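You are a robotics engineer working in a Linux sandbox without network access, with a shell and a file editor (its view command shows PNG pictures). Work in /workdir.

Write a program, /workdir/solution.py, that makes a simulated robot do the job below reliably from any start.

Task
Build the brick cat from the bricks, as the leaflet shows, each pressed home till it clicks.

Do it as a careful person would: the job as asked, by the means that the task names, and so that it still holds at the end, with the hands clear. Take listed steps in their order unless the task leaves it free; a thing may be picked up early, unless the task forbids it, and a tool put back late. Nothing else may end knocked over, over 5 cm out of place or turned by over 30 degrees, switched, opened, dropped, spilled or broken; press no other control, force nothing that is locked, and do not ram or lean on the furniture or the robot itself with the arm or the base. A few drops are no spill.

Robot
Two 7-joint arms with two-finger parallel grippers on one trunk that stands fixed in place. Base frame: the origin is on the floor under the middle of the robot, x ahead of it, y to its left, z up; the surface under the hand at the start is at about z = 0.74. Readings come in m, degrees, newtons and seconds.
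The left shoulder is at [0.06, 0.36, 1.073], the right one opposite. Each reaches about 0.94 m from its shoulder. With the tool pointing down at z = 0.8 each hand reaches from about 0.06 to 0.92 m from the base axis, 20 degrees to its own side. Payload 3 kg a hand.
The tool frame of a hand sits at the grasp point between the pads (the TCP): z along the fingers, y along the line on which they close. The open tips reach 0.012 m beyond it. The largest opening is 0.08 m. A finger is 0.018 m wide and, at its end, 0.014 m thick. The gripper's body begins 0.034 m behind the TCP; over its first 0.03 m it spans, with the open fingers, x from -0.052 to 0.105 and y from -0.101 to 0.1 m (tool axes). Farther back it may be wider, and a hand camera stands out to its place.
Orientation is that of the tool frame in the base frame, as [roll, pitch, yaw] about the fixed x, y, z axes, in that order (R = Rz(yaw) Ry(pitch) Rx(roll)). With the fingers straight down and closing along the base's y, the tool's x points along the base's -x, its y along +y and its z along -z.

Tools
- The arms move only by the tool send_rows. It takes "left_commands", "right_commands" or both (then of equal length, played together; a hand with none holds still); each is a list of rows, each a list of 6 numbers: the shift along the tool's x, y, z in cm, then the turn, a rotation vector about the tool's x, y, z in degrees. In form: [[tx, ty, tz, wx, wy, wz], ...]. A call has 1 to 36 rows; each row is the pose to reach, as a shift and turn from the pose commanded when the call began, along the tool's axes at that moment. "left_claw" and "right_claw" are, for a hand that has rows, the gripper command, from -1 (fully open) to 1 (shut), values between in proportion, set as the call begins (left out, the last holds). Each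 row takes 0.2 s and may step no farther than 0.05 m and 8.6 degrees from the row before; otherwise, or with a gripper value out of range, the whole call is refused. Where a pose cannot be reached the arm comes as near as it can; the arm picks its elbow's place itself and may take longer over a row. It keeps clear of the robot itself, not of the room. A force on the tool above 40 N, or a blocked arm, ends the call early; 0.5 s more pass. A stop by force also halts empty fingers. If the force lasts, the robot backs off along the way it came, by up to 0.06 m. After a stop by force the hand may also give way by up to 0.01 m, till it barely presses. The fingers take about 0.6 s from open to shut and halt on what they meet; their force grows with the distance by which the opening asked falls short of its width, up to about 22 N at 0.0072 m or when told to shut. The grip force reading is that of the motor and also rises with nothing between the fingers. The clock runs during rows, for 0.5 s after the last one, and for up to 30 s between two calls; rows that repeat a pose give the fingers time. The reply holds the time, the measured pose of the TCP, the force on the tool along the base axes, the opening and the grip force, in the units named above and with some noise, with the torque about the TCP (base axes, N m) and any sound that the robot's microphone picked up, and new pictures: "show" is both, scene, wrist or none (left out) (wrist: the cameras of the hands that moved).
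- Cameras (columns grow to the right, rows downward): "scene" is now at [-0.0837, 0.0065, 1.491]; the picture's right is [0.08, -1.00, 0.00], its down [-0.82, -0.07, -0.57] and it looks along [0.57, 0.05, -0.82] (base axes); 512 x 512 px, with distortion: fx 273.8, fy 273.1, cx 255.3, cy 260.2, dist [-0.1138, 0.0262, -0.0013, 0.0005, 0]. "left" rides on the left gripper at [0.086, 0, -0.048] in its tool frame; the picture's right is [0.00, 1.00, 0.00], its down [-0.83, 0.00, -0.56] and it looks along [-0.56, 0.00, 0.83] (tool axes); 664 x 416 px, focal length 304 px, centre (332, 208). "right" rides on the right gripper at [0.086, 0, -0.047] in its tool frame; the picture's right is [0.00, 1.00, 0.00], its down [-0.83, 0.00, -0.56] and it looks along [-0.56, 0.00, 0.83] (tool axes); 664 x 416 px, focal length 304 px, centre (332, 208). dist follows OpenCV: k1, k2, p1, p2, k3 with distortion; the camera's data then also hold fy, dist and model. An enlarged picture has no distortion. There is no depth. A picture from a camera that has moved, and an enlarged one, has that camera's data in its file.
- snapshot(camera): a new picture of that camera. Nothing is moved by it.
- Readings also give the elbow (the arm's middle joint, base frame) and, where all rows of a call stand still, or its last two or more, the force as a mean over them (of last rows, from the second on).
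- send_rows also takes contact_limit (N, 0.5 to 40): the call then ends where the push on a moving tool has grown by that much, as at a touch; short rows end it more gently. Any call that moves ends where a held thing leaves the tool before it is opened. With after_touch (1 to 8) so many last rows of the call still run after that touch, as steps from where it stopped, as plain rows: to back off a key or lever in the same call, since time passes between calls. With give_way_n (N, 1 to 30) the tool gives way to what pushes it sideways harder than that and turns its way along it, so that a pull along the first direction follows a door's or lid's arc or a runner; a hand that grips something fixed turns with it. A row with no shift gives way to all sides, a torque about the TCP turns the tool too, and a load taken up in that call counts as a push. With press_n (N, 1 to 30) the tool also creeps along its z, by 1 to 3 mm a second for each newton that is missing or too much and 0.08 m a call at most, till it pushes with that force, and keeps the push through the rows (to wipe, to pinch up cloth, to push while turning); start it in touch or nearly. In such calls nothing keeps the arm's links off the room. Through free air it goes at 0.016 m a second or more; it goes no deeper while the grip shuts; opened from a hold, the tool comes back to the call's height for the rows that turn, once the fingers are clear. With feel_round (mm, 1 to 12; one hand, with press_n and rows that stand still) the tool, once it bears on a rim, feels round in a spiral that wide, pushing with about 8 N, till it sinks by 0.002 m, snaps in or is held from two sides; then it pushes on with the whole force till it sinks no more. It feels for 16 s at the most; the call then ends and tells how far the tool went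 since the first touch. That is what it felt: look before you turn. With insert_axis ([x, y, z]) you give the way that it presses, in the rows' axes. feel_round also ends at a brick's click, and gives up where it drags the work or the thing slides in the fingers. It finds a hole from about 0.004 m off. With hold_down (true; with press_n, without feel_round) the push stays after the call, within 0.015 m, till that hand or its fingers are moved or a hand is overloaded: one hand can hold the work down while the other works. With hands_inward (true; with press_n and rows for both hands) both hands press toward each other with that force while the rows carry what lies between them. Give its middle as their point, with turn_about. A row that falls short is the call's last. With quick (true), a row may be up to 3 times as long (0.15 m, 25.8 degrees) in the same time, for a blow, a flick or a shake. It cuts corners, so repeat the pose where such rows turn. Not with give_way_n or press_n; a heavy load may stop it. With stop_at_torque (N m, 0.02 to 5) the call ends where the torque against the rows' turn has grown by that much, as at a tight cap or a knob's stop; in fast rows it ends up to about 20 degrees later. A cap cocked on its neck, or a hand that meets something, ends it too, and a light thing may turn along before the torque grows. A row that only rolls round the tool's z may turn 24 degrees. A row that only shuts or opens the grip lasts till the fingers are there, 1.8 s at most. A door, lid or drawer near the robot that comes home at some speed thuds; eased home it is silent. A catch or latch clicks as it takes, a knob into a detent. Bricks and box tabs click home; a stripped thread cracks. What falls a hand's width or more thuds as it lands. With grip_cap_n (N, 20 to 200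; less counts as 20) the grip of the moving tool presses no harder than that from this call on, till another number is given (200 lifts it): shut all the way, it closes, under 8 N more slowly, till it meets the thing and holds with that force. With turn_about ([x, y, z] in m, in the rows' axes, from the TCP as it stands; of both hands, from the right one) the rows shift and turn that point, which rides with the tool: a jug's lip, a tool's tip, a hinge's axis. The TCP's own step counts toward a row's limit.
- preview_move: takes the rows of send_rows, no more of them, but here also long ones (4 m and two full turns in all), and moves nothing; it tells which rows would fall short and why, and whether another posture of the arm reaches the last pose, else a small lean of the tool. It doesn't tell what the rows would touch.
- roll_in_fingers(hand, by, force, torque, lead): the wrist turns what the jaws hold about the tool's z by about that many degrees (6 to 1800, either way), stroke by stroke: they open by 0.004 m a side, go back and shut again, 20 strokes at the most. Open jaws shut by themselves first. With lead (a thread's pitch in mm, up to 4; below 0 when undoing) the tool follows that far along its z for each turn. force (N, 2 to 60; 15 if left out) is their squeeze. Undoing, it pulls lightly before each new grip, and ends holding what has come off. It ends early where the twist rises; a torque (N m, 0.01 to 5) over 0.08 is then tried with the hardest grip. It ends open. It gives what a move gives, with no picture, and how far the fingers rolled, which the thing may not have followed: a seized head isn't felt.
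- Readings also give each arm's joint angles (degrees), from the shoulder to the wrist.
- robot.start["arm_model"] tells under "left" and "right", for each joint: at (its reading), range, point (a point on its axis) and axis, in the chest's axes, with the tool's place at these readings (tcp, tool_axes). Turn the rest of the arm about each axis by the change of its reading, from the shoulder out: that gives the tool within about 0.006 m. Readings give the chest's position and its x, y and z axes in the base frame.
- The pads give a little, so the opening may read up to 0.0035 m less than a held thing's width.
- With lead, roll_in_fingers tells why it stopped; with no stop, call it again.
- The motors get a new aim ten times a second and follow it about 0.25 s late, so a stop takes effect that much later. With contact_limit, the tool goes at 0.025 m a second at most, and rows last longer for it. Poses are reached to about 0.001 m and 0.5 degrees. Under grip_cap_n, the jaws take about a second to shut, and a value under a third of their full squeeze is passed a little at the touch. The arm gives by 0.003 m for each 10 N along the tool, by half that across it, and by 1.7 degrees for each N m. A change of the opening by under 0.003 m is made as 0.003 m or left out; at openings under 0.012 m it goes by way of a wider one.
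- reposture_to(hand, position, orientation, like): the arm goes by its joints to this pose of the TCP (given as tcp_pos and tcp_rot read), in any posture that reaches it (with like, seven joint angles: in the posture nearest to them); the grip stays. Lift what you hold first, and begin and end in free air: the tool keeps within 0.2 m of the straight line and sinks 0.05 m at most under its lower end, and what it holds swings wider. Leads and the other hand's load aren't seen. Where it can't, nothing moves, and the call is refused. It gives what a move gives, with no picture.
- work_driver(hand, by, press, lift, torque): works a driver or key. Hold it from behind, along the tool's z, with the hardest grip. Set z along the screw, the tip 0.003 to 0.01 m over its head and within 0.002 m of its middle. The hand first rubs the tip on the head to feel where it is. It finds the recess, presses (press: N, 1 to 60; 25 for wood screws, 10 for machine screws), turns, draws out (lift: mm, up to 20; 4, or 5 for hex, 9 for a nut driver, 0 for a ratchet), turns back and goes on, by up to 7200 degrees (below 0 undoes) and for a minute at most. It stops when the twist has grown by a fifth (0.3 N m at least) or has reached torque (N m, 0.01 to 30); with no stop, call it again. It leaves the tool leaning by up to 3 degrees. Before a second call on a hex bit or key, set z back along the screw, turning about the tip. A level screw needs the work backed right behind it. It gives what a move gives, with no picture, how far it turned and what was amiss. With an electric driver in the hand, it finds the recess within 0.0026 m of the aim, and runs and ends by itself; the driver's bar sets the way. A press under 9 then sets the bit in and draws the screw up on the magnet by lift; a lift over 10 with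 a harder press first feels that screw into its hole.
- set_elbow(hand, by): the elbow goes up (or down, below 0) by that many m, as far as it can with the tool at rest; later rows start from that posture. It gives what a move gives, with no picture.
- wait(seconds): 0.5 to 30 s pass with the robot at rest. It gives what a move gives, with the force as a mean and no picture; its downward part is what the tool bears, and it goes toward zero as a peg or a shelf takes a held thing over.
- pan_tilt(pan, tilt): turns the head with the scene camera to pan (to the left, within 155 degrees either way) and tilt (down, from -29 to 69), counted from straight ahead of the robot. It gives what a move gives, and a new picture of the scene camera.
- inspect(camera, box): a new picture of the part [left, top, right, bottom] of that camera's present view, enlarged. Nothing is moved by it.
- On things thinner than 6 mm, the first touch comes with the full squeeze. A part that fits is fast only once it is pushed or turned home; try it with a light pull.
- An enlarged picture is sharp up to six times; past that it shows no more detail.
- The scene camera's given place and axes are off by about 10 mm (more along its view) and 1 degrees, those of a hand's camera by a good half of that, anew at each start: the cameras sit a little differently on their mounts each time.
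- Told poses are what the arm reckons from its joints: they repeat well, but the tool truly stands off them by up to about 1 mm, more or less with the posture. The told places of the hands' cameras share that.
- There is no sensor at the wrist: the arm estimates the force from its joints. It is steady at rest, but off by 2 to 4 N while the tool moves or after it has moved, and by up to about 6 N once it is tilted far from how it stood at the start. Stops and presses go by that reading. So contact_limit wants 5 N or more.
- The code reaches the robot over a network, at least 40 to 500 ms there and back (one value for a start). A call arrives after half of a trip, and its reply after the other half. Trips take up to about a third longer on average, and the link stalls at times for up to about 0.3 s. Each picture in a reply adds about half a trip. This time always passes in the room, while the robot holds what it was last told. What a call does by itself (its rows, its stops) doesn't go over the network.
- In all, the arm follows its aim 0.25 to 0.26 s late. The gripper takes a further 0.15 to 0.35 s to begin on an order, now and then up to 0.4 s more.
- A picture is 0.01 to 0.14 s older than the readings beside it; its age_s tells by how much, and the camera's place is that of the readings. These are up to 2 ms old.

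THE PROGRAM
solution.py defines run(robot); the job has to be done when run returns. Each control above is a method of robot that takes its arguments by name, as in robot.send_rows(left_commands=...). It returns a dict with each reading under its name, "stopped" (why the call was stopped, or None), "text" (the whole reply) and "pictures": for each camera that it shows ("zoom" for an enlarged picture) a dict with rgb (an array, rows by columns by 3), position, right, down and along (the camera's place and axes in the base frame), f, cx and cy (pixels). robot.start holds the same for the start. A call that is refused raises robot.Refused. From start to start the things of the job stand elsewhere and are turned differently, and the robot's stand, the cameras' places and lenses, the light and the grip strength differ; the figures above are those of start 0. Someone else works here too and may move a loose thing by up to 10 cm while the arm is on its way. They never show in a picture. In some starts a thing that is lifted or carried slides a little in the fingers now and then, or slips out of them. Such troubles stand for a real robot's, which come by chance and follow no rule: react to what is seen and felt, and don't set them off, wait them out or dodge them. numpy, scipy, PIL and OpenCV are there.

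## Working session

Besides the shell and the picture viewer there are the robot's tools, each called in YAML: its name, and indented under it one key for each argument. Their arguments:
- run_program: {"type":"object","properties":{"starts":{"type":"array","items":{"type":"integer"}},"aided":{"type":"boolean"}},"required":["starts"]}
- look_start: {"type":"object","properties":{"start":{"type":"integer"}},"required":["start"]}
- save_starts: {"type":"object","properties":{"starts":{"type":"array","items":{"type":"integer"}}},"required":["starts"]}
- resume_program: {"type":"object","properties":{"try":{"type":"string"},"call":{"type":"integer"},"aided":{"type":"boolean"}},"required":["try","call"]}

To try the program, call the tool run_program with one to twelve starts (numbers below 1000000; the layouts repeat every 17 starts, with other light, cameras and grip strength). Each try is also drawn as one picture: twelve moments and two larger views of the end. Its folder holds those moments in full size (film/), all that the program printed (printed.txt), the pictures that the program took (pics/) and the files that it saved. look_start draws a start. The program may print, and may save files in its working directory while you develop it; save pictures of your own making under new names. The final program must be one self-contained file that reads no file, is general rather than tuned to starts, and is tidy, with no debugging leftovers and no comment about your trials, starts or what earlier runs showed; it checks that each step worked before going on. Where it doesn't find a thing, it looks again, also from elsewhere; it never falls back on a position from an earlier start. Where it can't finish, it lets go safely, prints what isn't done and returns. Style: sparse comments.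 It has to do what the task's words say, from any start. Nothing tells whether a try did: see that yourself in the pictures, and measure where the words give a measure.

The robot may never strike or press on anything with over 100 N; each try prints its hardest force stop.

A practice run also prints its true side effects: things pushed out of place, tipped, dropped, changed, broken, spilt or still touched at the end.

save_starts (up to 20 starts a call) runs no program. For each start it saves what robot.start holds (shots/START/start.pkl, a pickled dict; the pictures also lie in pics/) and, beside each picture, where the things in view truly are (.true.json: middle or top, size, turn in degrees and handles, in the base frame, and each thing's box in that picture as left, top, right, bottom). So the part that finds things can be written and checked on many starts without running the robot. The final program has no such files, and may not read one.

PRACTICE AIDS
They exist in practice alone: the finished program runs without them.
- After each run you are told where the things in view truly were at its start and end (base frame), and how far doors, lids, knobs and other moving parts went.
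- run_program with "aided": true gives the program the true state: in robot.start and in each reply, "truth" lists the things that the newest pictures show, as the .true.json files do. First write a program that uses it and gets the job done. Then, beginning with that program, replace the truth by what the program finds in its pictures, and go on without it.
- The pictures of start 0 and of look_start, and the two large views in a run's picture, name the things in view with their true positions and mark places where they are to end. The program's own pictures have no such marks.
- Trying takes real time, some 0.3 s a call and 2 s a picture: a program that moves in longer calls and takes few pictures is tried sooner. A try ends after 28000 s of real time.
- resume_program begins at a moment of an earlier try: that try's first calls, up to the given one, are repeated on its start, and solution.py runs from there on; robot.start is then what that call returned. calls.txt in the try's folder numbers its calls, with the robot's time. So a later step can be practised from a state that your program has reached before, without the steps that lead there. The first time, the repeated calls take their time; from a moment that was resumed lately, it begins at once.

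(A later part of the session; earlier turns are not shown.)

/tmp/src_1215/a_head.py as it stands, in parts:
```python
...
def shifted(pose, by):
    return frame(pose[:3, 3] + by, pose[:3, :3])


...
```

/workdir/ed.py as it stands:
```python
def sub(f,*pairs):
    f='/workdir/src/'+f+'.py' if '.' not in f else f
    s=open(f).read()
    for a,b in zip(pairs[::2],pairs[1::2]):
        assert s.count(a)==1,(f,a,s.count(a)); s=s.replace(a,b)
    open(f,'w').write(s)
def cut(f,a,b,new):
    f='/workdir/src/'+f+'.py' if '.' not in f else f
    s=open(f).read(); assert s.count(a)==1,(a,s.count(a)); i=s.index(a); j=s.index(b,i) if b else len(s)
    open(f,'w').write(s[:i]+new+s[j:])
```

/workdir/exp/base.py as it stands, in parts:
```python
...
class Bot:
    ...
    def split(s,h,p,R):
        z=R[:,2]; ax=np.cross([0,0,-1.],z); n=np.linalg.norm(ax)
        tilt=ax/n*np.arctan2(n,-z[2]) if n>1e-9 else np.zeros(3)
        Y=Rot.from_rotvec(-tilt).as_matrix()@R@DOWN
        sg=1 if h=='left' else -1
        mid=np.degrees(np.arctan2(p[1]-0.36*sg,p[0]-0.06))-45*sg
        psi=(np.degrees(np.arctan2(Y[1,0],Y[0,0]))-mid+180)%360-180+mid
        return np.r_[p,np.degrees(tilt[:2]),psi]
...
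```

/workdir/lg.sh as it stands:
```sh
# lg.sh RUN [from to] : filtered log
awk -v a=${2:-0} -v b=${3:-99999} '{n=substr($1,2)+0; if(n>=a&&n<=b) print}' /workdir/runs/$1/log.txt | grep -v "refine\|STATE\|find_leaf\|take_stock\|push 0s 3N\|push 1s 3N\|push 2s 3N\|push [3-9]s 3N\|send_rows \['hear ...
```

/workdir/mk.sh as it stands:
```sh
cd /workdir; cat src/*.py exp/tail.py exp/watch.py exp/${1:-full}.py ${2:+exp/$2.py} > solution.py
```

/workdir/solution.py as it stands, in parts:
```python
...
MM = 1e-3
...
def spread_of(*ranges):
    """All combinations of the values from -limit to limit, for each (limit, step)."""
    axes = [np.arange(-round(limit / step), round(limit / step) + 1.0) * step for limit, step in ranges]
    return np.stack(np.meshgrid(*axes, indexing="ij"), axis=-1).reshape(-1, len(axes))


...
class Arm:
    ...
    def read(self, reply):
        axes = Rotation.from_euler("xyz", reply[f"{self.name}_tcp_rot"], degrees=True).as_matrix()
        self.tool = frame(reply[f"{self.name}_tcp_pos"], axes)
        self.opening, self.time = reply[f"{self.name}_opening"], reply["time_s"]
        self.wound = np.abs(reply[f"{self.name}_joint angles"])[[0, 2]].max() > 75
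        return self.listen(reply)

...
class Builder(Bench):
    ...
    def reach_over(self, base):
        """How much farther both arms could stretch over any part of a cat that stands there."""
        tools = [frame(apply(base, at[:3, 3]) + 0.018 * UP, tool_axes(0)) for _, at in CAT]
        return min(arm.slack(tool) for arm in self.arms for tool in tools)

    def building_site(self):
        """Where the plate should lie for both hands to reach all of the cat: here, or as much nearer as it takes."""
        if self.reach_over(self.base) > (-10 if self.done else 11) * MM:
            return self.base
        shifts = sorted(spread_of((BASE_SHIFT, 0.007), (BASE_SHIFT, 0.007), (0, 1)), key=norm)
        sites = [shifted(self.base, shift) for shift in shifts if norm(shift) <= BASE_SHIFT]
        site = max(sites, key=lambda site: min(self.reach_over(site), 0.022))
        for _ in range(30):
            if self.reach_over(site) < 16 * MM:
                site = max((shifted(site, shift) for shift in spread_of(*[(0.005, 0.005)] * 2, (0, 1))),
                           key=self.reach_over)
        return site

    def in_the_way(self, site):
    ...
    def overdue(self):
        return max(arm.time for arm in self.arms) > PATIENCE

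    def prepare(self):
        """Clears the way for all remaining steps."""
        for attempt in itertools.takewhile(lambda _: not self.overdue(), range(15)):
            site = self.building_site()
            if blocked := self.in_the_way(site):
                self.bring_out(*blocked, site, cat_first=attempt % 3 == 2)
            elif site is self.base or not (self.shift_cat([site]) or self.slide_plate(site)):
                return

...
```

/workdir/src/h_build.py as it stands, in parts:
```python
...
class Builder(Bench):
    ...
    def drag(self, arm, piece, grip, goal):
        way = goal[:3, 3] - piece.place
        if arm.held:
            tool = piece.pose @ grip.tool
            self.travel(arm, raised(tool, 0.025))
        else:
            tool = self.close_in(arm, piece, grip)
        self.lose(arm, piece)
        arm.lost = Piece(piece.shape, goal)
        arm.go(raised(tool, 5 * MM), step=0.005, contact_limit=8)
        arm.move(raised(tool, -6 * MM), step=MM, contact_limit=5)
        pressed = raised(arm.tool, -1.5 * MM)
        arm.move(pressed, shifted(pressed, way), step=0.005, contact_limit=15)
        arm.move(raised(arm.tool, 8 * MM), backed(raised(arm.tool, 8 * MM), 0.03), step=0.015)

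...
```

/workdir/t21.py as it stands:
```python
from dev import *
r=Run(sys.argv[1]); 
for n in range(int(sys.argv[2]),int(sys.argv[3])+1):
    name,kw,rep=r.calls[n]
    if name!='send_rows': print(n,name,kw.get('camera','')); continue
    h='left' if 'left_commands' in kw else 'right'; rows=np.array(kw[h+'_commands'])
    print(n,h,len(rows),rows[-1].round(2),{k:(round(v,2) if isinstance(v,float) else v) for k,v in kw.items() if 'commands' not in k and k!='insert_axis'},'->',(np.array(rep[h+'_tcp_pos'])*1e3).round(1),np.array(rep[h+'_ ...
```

View /workdir/runs/035_start626/film.png

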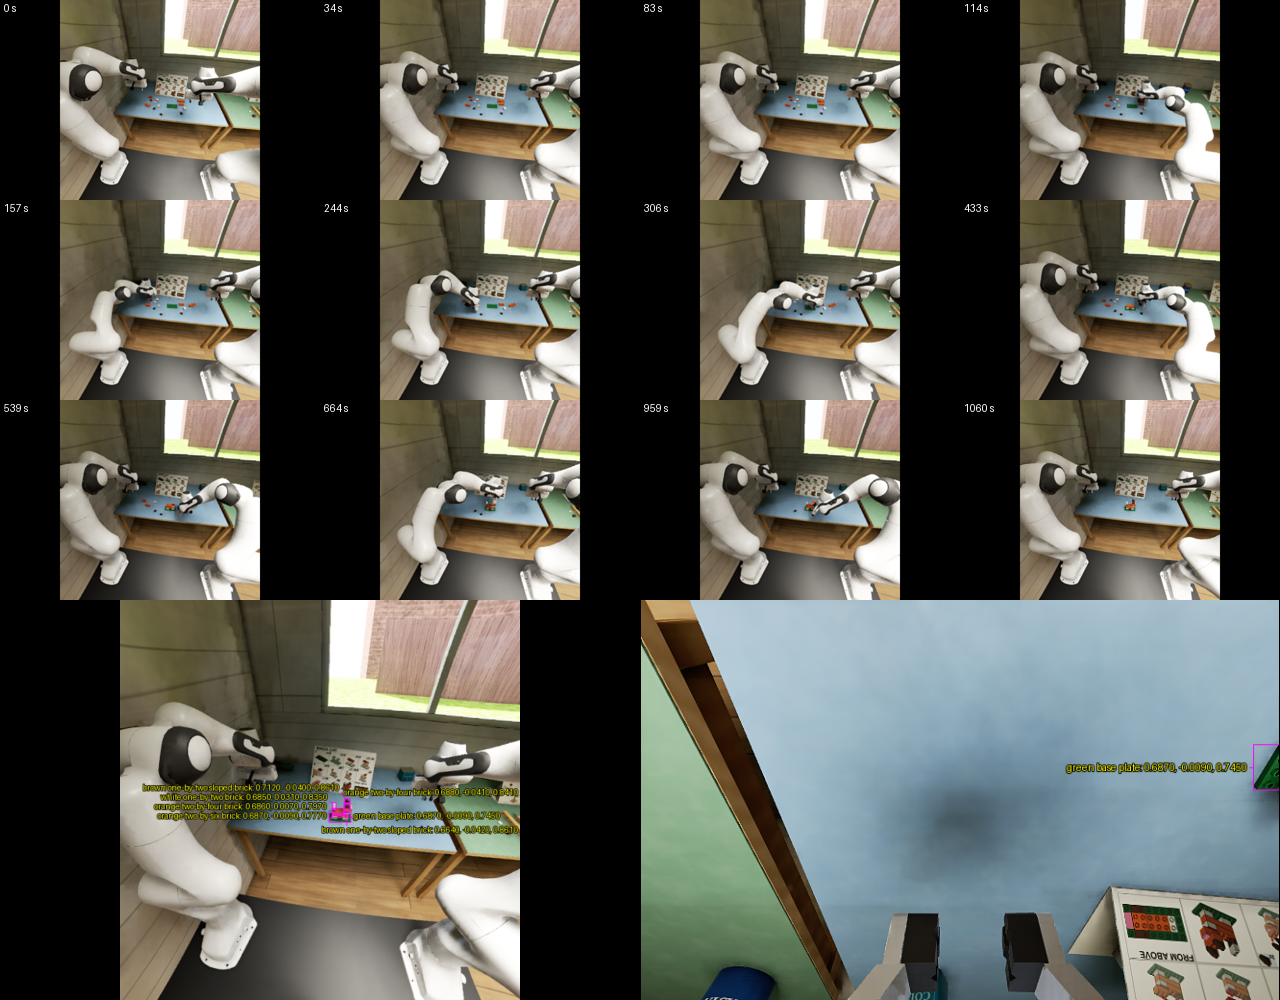

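```bash
cd /workdir && grep -n "stopped" runs/035_start626/log.txt | grep -v "as much as was asked" | cut -c1-420; W=220 sh lg.sh 035_start626 360 440 | head -90; sed -n 40,75p runs/034_start510/calls.txt | cut -c1-170; cat cont.sh; cat exp/cont.py
```

```text
320:[381] send_rows ['stopped in row 8 (left hand): the force on the tool passed its limit at 40 N (the readings are from after the stop); the commanded pose is now the measured one']
[361] watch_base 0s (686.2,-10.1,740.0|-87.5) [0.01 -0. ]
[361] is_on 1s True 0.85
[361] add_next TROUBLE the brown sloped brick cannot be taken as it lies
[361] work TROUBLE the brown sloped brick cannot be taken as it lies
[365] find_base 3s (687.2,-9.8,740.2|-87.2)
[365] survey 0s brown sloped brick (580.7,85.4,740.2|65.8) 0.84; brown sloped brick (620.0,160.0,740.2|118.0) 0.00
[368] pick TROUBLE the brown sloped brick is no longer where it was
[368] pick TROUBLE the brown sloped brick is no longer where it was
[368] prepare TROUBLE the brown sloped brick is no longer where it was
[368] work TROUBLE the brown sloped brick is no longer where it was
[371] find_base 3s (687.0,-10.0,740.2|-87.4)
[374] survey 15s brown sloped brick (620.2,159.6,740.2|117.9) 0.00; brown sloped brick (575.7,11.8,740.2|82.9) 0.93
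[374] plan_drag 5s left cost 0.0 at [0.57 0. 0.78 0. -0. 0. ] to (584.4,-37.4,740.2|82.9)
[380] send_rows ["stopped in row 8 (left hand): the force on the tool changed by as much as was asked; the commanded pose now lies on the row's line, as far along as the tool got"]
[381] send_rows ['stopped in row 8 (left hand): the force on the tool passed its limit at 40 N (the readings are from after the stop); the commanded pose is now the measured one']
[382] drag 49s done
[415] find_fallen 21s brown sloped brick near [0.58 -0.01 0.75] views 6 [579.88 -10.15 751.92] up [0. 0. 1.] 0.73
[415] survey 149s brown sloped brick (620.2,159.6,740.2|117.9) 0.00; brown sloped brick (579.9,-10.2,740.2|83.2) 0.73
[415] plan_drag 5s right cost 0.0 at [0.58 -0.02 0.78 0. -0. 0. ] to (588.6,-59.4,740.2|83.2)
[421] send_rows ["stopped in row 9 (right hand): the force on the tool changed by as much as was asked; the commanded pose now lies on the row's line, as far along as the tool got"]
[423] drag 56s done
40 101.4 s inspect
41 102.3 s inspect
42 103.1 s inspect
43 105.5 s send_rows
44 105.8 s snapshot
45 112.2 s inspect
46 116.0 s send_rows
47 118.6 s send_rows
48 118.9 s snapshot
49 126.4 s inspect
50 129.2 s inspect
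51 131.2 s inspect
52 132.3 s inspect
53 133.4 s inspect
54 166.9 s send_rows
55 169.9 s send_rows
56 170.2 s snapshot
57 173.8 s send_rows
58 174.1 s snapshot
59 176.5 s send_rows
60 179.1 s send_rows
61 182.6 s send_rows
62 184.4 s send_rows
63 186.5 s send_rows
64 186.9 s snapshot
65 190.4 s send_rows
66 190.7 s snapshot
67 195.7 s send_rows
68 196.0 s snapshot
69 199.1 s send_rows
70 199.4 s snapshot
71 204.1 s send_rows
72 204.4 s snapshot
73 207.3 s send_rows
74 207.6 s snapshot
75 208.0 s inspect
# cont.sh RUN STEPS CALLS [python]
cd /workdir; sh mk.sh cont; printf "RUN, STEPS, CALLS = '$1', $2, $3\n$4\n" >> solution.py
real_run, real_init, real_next = run, Builder.__init__, Builder.add_next
def run(robot):
    d = pickle.load(open(f'/workdir/runs/{RUN}/log.pkl', 'rb')); t = robot.start['time_s']
    n = min((k for k in d['calls'] if 'time_s' in d['calls'][k][2]), key=lambda k: abs(d['calls'][k][2]['time_s'] - t))
    st = d['states'][max(k for k in d['states'] if k <= n)]
    def init(b, p):
        real_init(b, p); restore(b, st); globals().get('tweak', lambda b: 0)(b)
    def add_next(b):
        if b.done >= st['done'] + STEPS: raise Enough
        real_next(b)
    Builder.__init__, Builder.add_next = init, add_next
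    def job(p):
        watch_all(p); p.limit = n + CALLS
        try: real_run(p)
        except Enough: pass
        print('\n'.join(' '.join(l.split()).replace('[ ', '[')[:170] for l in LOG if not any(w in l for w in ('send_rows', 'refine', 'STATE', 'take_stock', 'survey', 'find_base', 'hover', ' push ', 'watch_', 'sight', 'work TROUBLE'))))
    harness(robot, job, n)
```

```bash
cd /workdir && python t21.py 035_start626 376 383 | cut -c1-330; python t21.py 035_start626 418 424 | cut -c1-330; sed -n 1,60p runs/035_start626/log.txt | grep -n survey | cut -c1-80
```

```text
376 snapshot left
377 left 3 [ 0.08  0.14  5.4  -0.1   0.2   0.18] {} -> [574.6   5.4 806.7] [-180.     0.  -179.9] F [ 0.2  0.  -0.7] op 0.0   
378 snapshot left
379 left 7 [-0.04 -0.07  2.61 -0.   -0.   -0.25] {'contact_limit': 8} -> [575.4   4.1 781. ] [-180.     0.  -179.8] F [ 0.7 -1.  -0.2] op 0.0   
380 left 13 [ 0.04  0.06  1.14 -0.   -0.   -0.15] {'contact_limit': 5} -> [575.6   4.3 776. ] [-180.     0.  -179.8] F [-0.2 -0.7  0.4] op 0.0 stopped in row 8 (left hand): the force on the tool changed   
381 left 12 [-0.85 -4.93  0.15 -0.   -0.   -0.  ] {'contact_limit': 15} -> [580.8 -21.3 776. ] [ 179.9    0.  -179.9] F [ 0.9  0.2 -0.1] op 0.0 stopped in row 8 (left hand): the force on the tool passed i  
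382 left 5 [ 0.   0.  -3.8 -0.   0.  -0. ] {} -> [580.7 -21.4 814.1] [-180.     0.  -179.9] F [ 0.7 -1.5 -1.2] op 0.0   
383 left 17 [ -5.01  44.13 -17.59  -0.     0.     0.1 ] {} -> [629.1 420.5 989.7] [-180.     0.  -179.9] F [ 1.3 -0.3 -0.3] op 0.0   
418 right 3 [ 0.   -0.06  5.42  0.2   0.1   0.14] {} -> [578.8 -18.4 806.5] [-179.6    0.  -179.9] F [-0.6  0.4 -2.6] op 0.0   
419 snapshot right
420 right 7 [ 0.    0.06  2.59 -0.4   0.    0.55] {'contact_limit': 8} -> [578.8 -17.6 780.5] [179.9   0.  179.6] F [-0.8 -2.1 -1. ] op 0.0   
421 right 12 [ 0.   -0.04  1.09  0.1  -0.    0.05] {'contact_limit': 5} -> [578.7 -17.6 775.4] [-180.    -0.1  179.6] F [ 0.2  0.4 -1.3] op 0.0 stopped in row 9 (right hand): the force on the tool changed  
422 right 12 [-0.9  -4.92  0.15 -0.    0.   -0.  ] {'contact_limit': 15} -> [587.7 -66.1 775.2] [179.8   0.  179.5] F [-2.8  0.4  3.4] op 0.0   
423 right 4 [-0.   0.  -3.8  0.  -0.  -0. ] {} -> [586.7 -67.9 811.5] [179.9  -0.1 179.5] F [ 1.9 -0.6 -2.1] op 0.0   
424 right 7 [ -1.17   1.2  -10.65   0.19  19.9   -0.48] {'right_claw': -1.0} -> [598.7 -55.4 918.6] [179.9 -19.8 179.8] F [ 0.2 -0.6 -3. ] op 0.0794   
26:[45] survey 192s orange 2x4 brick (705.9,268.8,740.2|75.8) 0.91; orange 2x3 b
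32:[58] survey 0s orange 2x4 brick (705.9,268.8,740.2|75.8) 0.91; orange 2x3 bri
38:[72] survey 0s orange 2x4 brick (705.9,268.8,740.2|75.8) 0.91; white 2x2 bric
44:[88] survey 0s orange 2x4 brick (705.9,268.8,740.2|75.8) 0.91; white 2x2 bric
49:[102] survey 0s orange 2x4 brick (705.9,268.8,740.2|75.8) 0.91; white 2x2 bri
```

```bash
cd /workdir && ls runs/034_start510/pics | head -90 | tr '\n' ' '; ls runs/034_start510/film; sed -n 1,39p runs/034_start510/calls.txt | tr '\n' ';'; python - <<'EOF'
import cv2,glob,numpy as np,os
fs=sorted(glob.glob('/workdir/runs/034_start510/pics/*.png'),key=lambda f:int(os.path.basename(f).split('_')[0]))
fs=[f for f in fs if 'zoom' not in f][:24]
ims=[]
for f in fs:
    im=cv2.resize(cv2.imread(f),(332,208)); cv2.putText(im,os.path.basename(f),(4,16),0,.55,(0,255,255),2); ims.append(im)
while len(ims)%4: ims.append(0*ims[0])
cv2.imwrite('/tmp/m510.png',np.vstack([np.hstack(ims[i:i+4]) for i in range(0,len(ims),4)]))
EOF
```

```text
000_left.json 000_left.png 000_right.json 000_right.png 000_scene.json 000_scene.png 001_left.json 001_left.png 002_right.json 002_right.png 006_left.json 006_left.png 010_right.json 010_right.png 013_right.json 013_right.png 015_right.json 015_right.png 018_right.json 018_right.png 021_right.json 021_right.png 024_right.json 024_right.png 027_right.json 027_right.png 029_right.json 029_right.png 032_right.json 032_right.png 036_left.json 036_left.png 039_left.json 039_left.png 041_left.json 041_left.png 045_left.json 045_left.png 048_left.json 048_left.png 049_zoom.json 049_zoom.png 051_zoom.json 051_zoom.png 052_zoom.json 052_zoom.png 053_zoom.json 053_zoom.png 054_zoom.json 054_zoom.png 055_zoom.json 055_zoom.png 056_zoom.json 056_zoom.png 059_left.json 059_left.png 060_zoom.json 060_zoom.png 065_right.json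 065_right.png 066_zoom.json 066_zoom.png 068_zoom.json 068_zoom.png 069_zoom.json 069_zoom.png 070_zoom.json 070_zoom.png 071_zoom.json 071_zoom.png 076_left.json 076_left.png 078_left.json 078_left.png 086_left.json 086_left.png 088_left.json 088_left.png 090_left.json 090_left.png 093_left.json 093_left.png 095_left.json 095_left.png 097_left.json 097_left.png 098_zoom.json 098_zoom.png 1000_left.json 1000_left.png 00_0s.png
01_112s.png
02_288s.png
03_878s.png
04_1553s.png
05_2131s.png
06_3313s.png
07_4341s.png
08_5357s.png
09_6614s.png
10_7738s.png
11_9300s.png
1 0.2 s snapshot;2 0.6 s snapshot;3 3.4 s send_rows;4 5.9 s send_rows;5 6.2 s snapshot;6 8.9 s send_rows;7 11.7 s send_rows;8 11.9 s snapshot;9 17.1 s send_rows;10 17.3 s snapshot;11 21.9 s send_rows;12 22.2 s snapshot;13 26.7 s send_rows;14 27.0 s snapshot;15 31.1 s send_rows;16 31.4 s snapshot;17 39.2 s send_rows;18 39.5 s snapshot;19 44.3 s send_rows;20 44.6 s snapshot;21 49.3 s send_rows;22 49.5 s snapshot;23 53.9 s send_rows;24 54.1 s snapshot;25 60.9 s send_rows;26 64.9 s send_rows;27 65.2 s snapshot;28 70.7 s send_rows;29 71.0 s snapshot;30 75.7 s send_rows;31 76.0 s snapshot;32 81.0 s send_rows;33 81.3 s snapshot;34 89.8 s send_rows;35 90.2 s snapshot;36 97.2 s inspect;37 98.8 s inspect;38 99.8 s inspect;39 100.8 s inspect;
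```

View /tmp/m510.png

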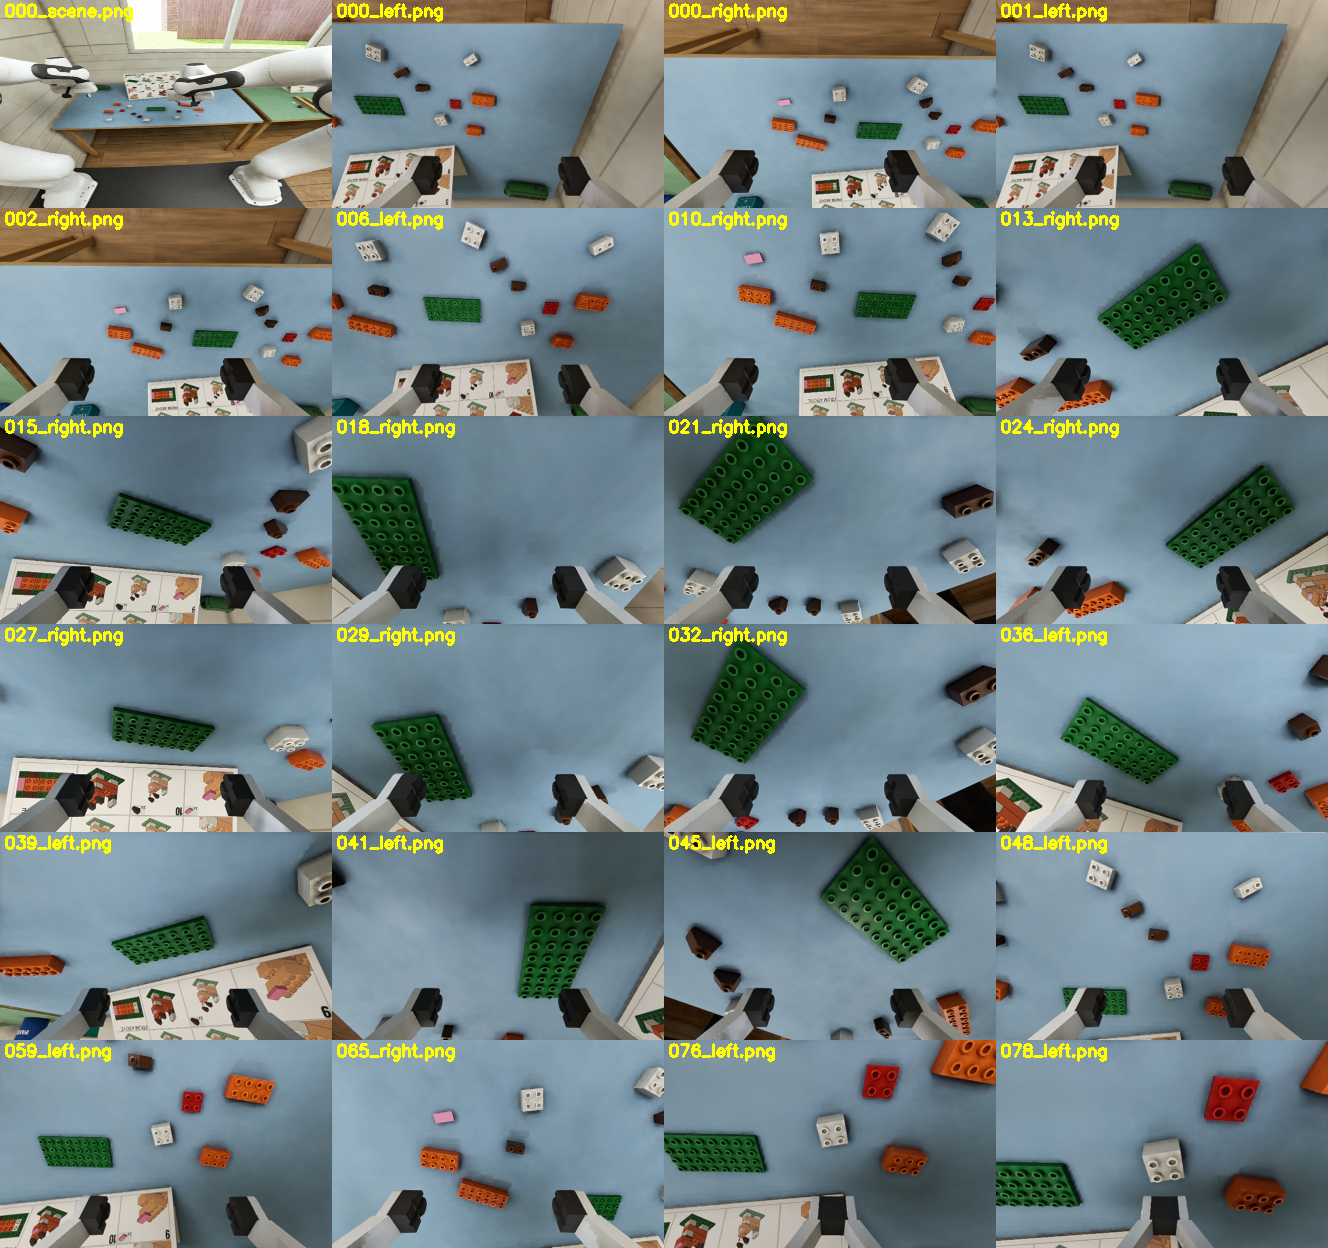

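```bash
cd /workdir && cat > /tmp/e3.py <<'EOF'
from ed import *
sub('h_build','shifted(pressed, way), step=0.005, contact_limit=15','shifted(pressed, way), step=0.003, contact_limit=15')
EOF
PYTHONPATH=. python /tmp/e3.py; sh mk.sh
```

```text
(no output)
```

resume_program:
  try: "034_start510"
  call: 15

```text
start 510: the program ran to its end; ended at 800 s after 366 calls; force stops 0; side effects: none; picture: runs/036_start510/film.png
truly, at the start (base frame, m): green base plate middle [0.742, 0.013, 0.745], turned -93.0 degrees; white two-by-two brick middle [0.607, -0.113, 0.752], turned 96.0 degrees; white two-by-two brick middle [0.581, 0.075, 0.752], turned 66.0 degrees; orange two-by-six brick middle [0.787, -0.195, 0.752], turned 70.0 degrees; orange two-by-four brick middle [0.711, -0.27, 0.752], turned 79.0 degrees; white two-by-two brick middle [0.789, 0.192, 0.752], turned 101.0 degrees; red two-by-two building plate middle [0.735, 0.241, 0.745], turned 86.0 degrees; brown one-by-two brick middle [0.688, -0.136, 0.752], turned 78.0 degrees; orange two-by-three brick middle [0.835, 0.29, 0.752], turned 80.0 degrees; white one-by-two brick middle [0.597, 0.302, 0.752], turned 121.0 degrees; orange two-by-four brick middle [0.714, 0.325, 0.752], turned -99.0 degrees; pink one-by-two building tile middle [0.636, -0.257, 0.743], turned -81.0 degrees; brown one-by-two sloped brick middle [0.677, 0.161, 0.752], turned 83.0 degrees; brown one-by-two sloped brick middle [0.633, 0.119, 0.752], turned 112.0 degrees
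truly, at the end (base frame, m): green base plate middle [0.706, 0.013, 0.745], turned -92.0 degrees; white two-by-two brick middle [0.707, 0.045, 0.758], turned 88.0 degrees; white two-by-two brick middle [0.705, -0.019, 0.758], turned 88.0 degrees; orange two-by-six brick middle [0.706, 0.013, 0.777], turned 88.0 degrees; orange two-by-four brick middle [0.706, 0.029, 0.796], turned 88.0 degrees; white two-by-two brick middle [0.705, -0.019, 0.797], turned 88.0 degrees; red two-by-two building plate middle [0.705, -0.019, 0.809], turned 88.0 degrees; brown one-by-two brick middle [0.707, 0.053, 0.816], turned -2.0 degrees; orange two-by-three brick middle [0.705, -0.027, 0.822], turned 88.0 degrees; white one-by-two brick middle [0.707, 0.053, 0.835], turned 178.0 degrees; orange two-by-four brick middle [0.705, -0.019, 0.841], turned 178.0 degrees; pink one-by-two building tile middle [0.704, -0.043, 0.833], turned -2.0 degrees; brown one-by-two sloped brick middle [0.681, -0.019, 0.861], turned -92.0 degrees; brown one-by-two sloped brick middle [0.729, -0.02, 0.861], turned -92.0 degrees
With 12 of 13 parts on: the brown sloped brick cannot be taken as it lies.
The cat is built.
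```

```bash
cd /workdir; grep -E "find_base|shift_cat|plan_drag|drag|TROUBLE|fit_mount" runs/036_start510/log.txt | cut -c1-170 | head -40
```

```text
[8] find_base 1s (841.8,29.0,734.0|-90.9)
[10] find_base 2s (822.8,25.6,740.0|-91.2)
[12] find_base 2s (829.2,19.2,737.9|-91.6)
[14] find_base 2s (837.7,21.4,740.0|-91.6)
[16] find_base 2s (839.2,26.9,742.1|-91.6)
[16] fit_mount 0s [ 4.54  5.05  2.56  0.12  0.64 -0.18] (830.9,27.5,740.3|-91.0) 0.92
[19] find_base 2s (834.3,33.2,736.4|-91.7)
[21] find_base 2s (839.1,26.3,738.2|-91.2)
[23] find_base 2s (833.9,21.1,736.4|-91.2)
[25] find_base 2s (828.3,21.8,738.2|-91.3)
[25] fit_mount 0s [-1.18 -1.41 -6.56  0.46 -0.42 -0.21] (831.3,27.2,740.3|-91.4) 2.27
[45] shift_cat 1s False (831.3,27.2,740.3|-91.4)
[45] plan_drag 1s left cost 1.6 at [   0.83    0.03    0.77  -21.21  -25.28 -220.  ] to (781.3,27.2,740.3|-91.4)
[54] drag 35s done
[57] find_base 1s (780.6,27.9,740.3|-90.7)
[72] shift_cat 36s True (720.7,13.3,740.3|-91.3)
[328] add_next TROUBLE the brown sloped brick cannot be taken as it lies
[328] work TROUBLE the brown sloped brick cannot be taken as it lies
[332] find_base 4s (705.5,11.7,740.3|-92.0)
```

```bash
cd /workdir && cat > /tmp/e4.py <<'EOF'
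from ed import *
sub('h_build','''        for _ in range(30):
            if self.reach_over(site) < 16 * MM:
                site = max((shifted(site, shift) for shift in spread_of(*[(0.005, 0.005)] * 2, (0, 1))),
                           key=self.reach_over)
        return site
''','''        steps = spread_of((5 * MM, 5 * MM), (5 * MM, 5 * MM), (0, 1))
        for _ in range(30):
            if self.reach_over(site) > 16 * MM:
                break
            site = max((shifted(site, step) for step in steps), key=self.reach_over)
        return site
''','''        for attempt in itertools.takewhile(lambda _: not self.overdue(), range(15)):
''','''        for attempt in range(15):
            if self.overdue():
                return
''')
EOF
PYTHONPATH=. python /tmp/e4.py; sh mk.sh; (OMP_NUM_THREADS=1 timeout 100 python t23.py plate 0 1 > /tmp/a.txt 2>&1 & OMP_NUM_THREADS=1 timeout 280 python fake.py 8 seed=5 > /tmp/b.txt 2>&1; wait); cat /tmp/a.txt; tail -4 /tmp/b.txt; cat src/*.py > solution.py; rm -rf /tmp/src_1850; cp -r src /tmp/src_1850; awk 'length>120{print FILENAME": "FNR}' solution.py; python -m pyflakes solution.py 2>&1 | head; python -c "import ast;ast.parse(open('solution.py').read())"; grep -nE "open\(|pickle|print\(|truth|#" solution.py | grep -v -- "-----" | cut -c1-190; wc -l solution.py
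```

```text
0 green base plate (831.0,28.0,740.0|-91.0) reach -85 leaflet 59 -> (721.0,14.0,740.0|-91.0) sPS ok 8s
The cat is built.
== 8: built 13 calls 378 pics 106 sim 530s real 141s base moved 41 []
python3.13: No module named pyflakes
204:# The leaflet's steps: studs toward the nose and sideways from the plate's middle, height in plates, turn.
549:# A held part sits as it was taken, has slid down, or has swung round: a handicap and search stages for each.
1123:        # Set down gently, a part settles on the face below its middle; the farther it falls, the more chance decides.
1126:        # A part too long for the jaws cannot be rolled from its side, but has to be stood on its end first.
1231:# Lookouts are camera places with the tool's heading and lean; y and heading are mirrored for the right hand.
1449:# Where to aim in turn: at the measured place, then round it.
1600:        # One camera judges depth poorly; unless the part has slid, the heights known from taking it are better.
1646:            # Small parts stand out over the cat's neck, which a hard push beside the studs would prise open.
1958:            print(f"With {builder.done} of {len(CAT)} parts on: {trouble}.")
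1966:        print("Not done: the hands could not be cleared.")
1968:        print("Not done: still to be put on are " + ", ".join(shape.name for shape in builder.wanted()) + ".")
1970:        print("Not done: all parts are on, but not all were heard to click.")
1972:        print("The cat is built.")
1972 solution.py
```

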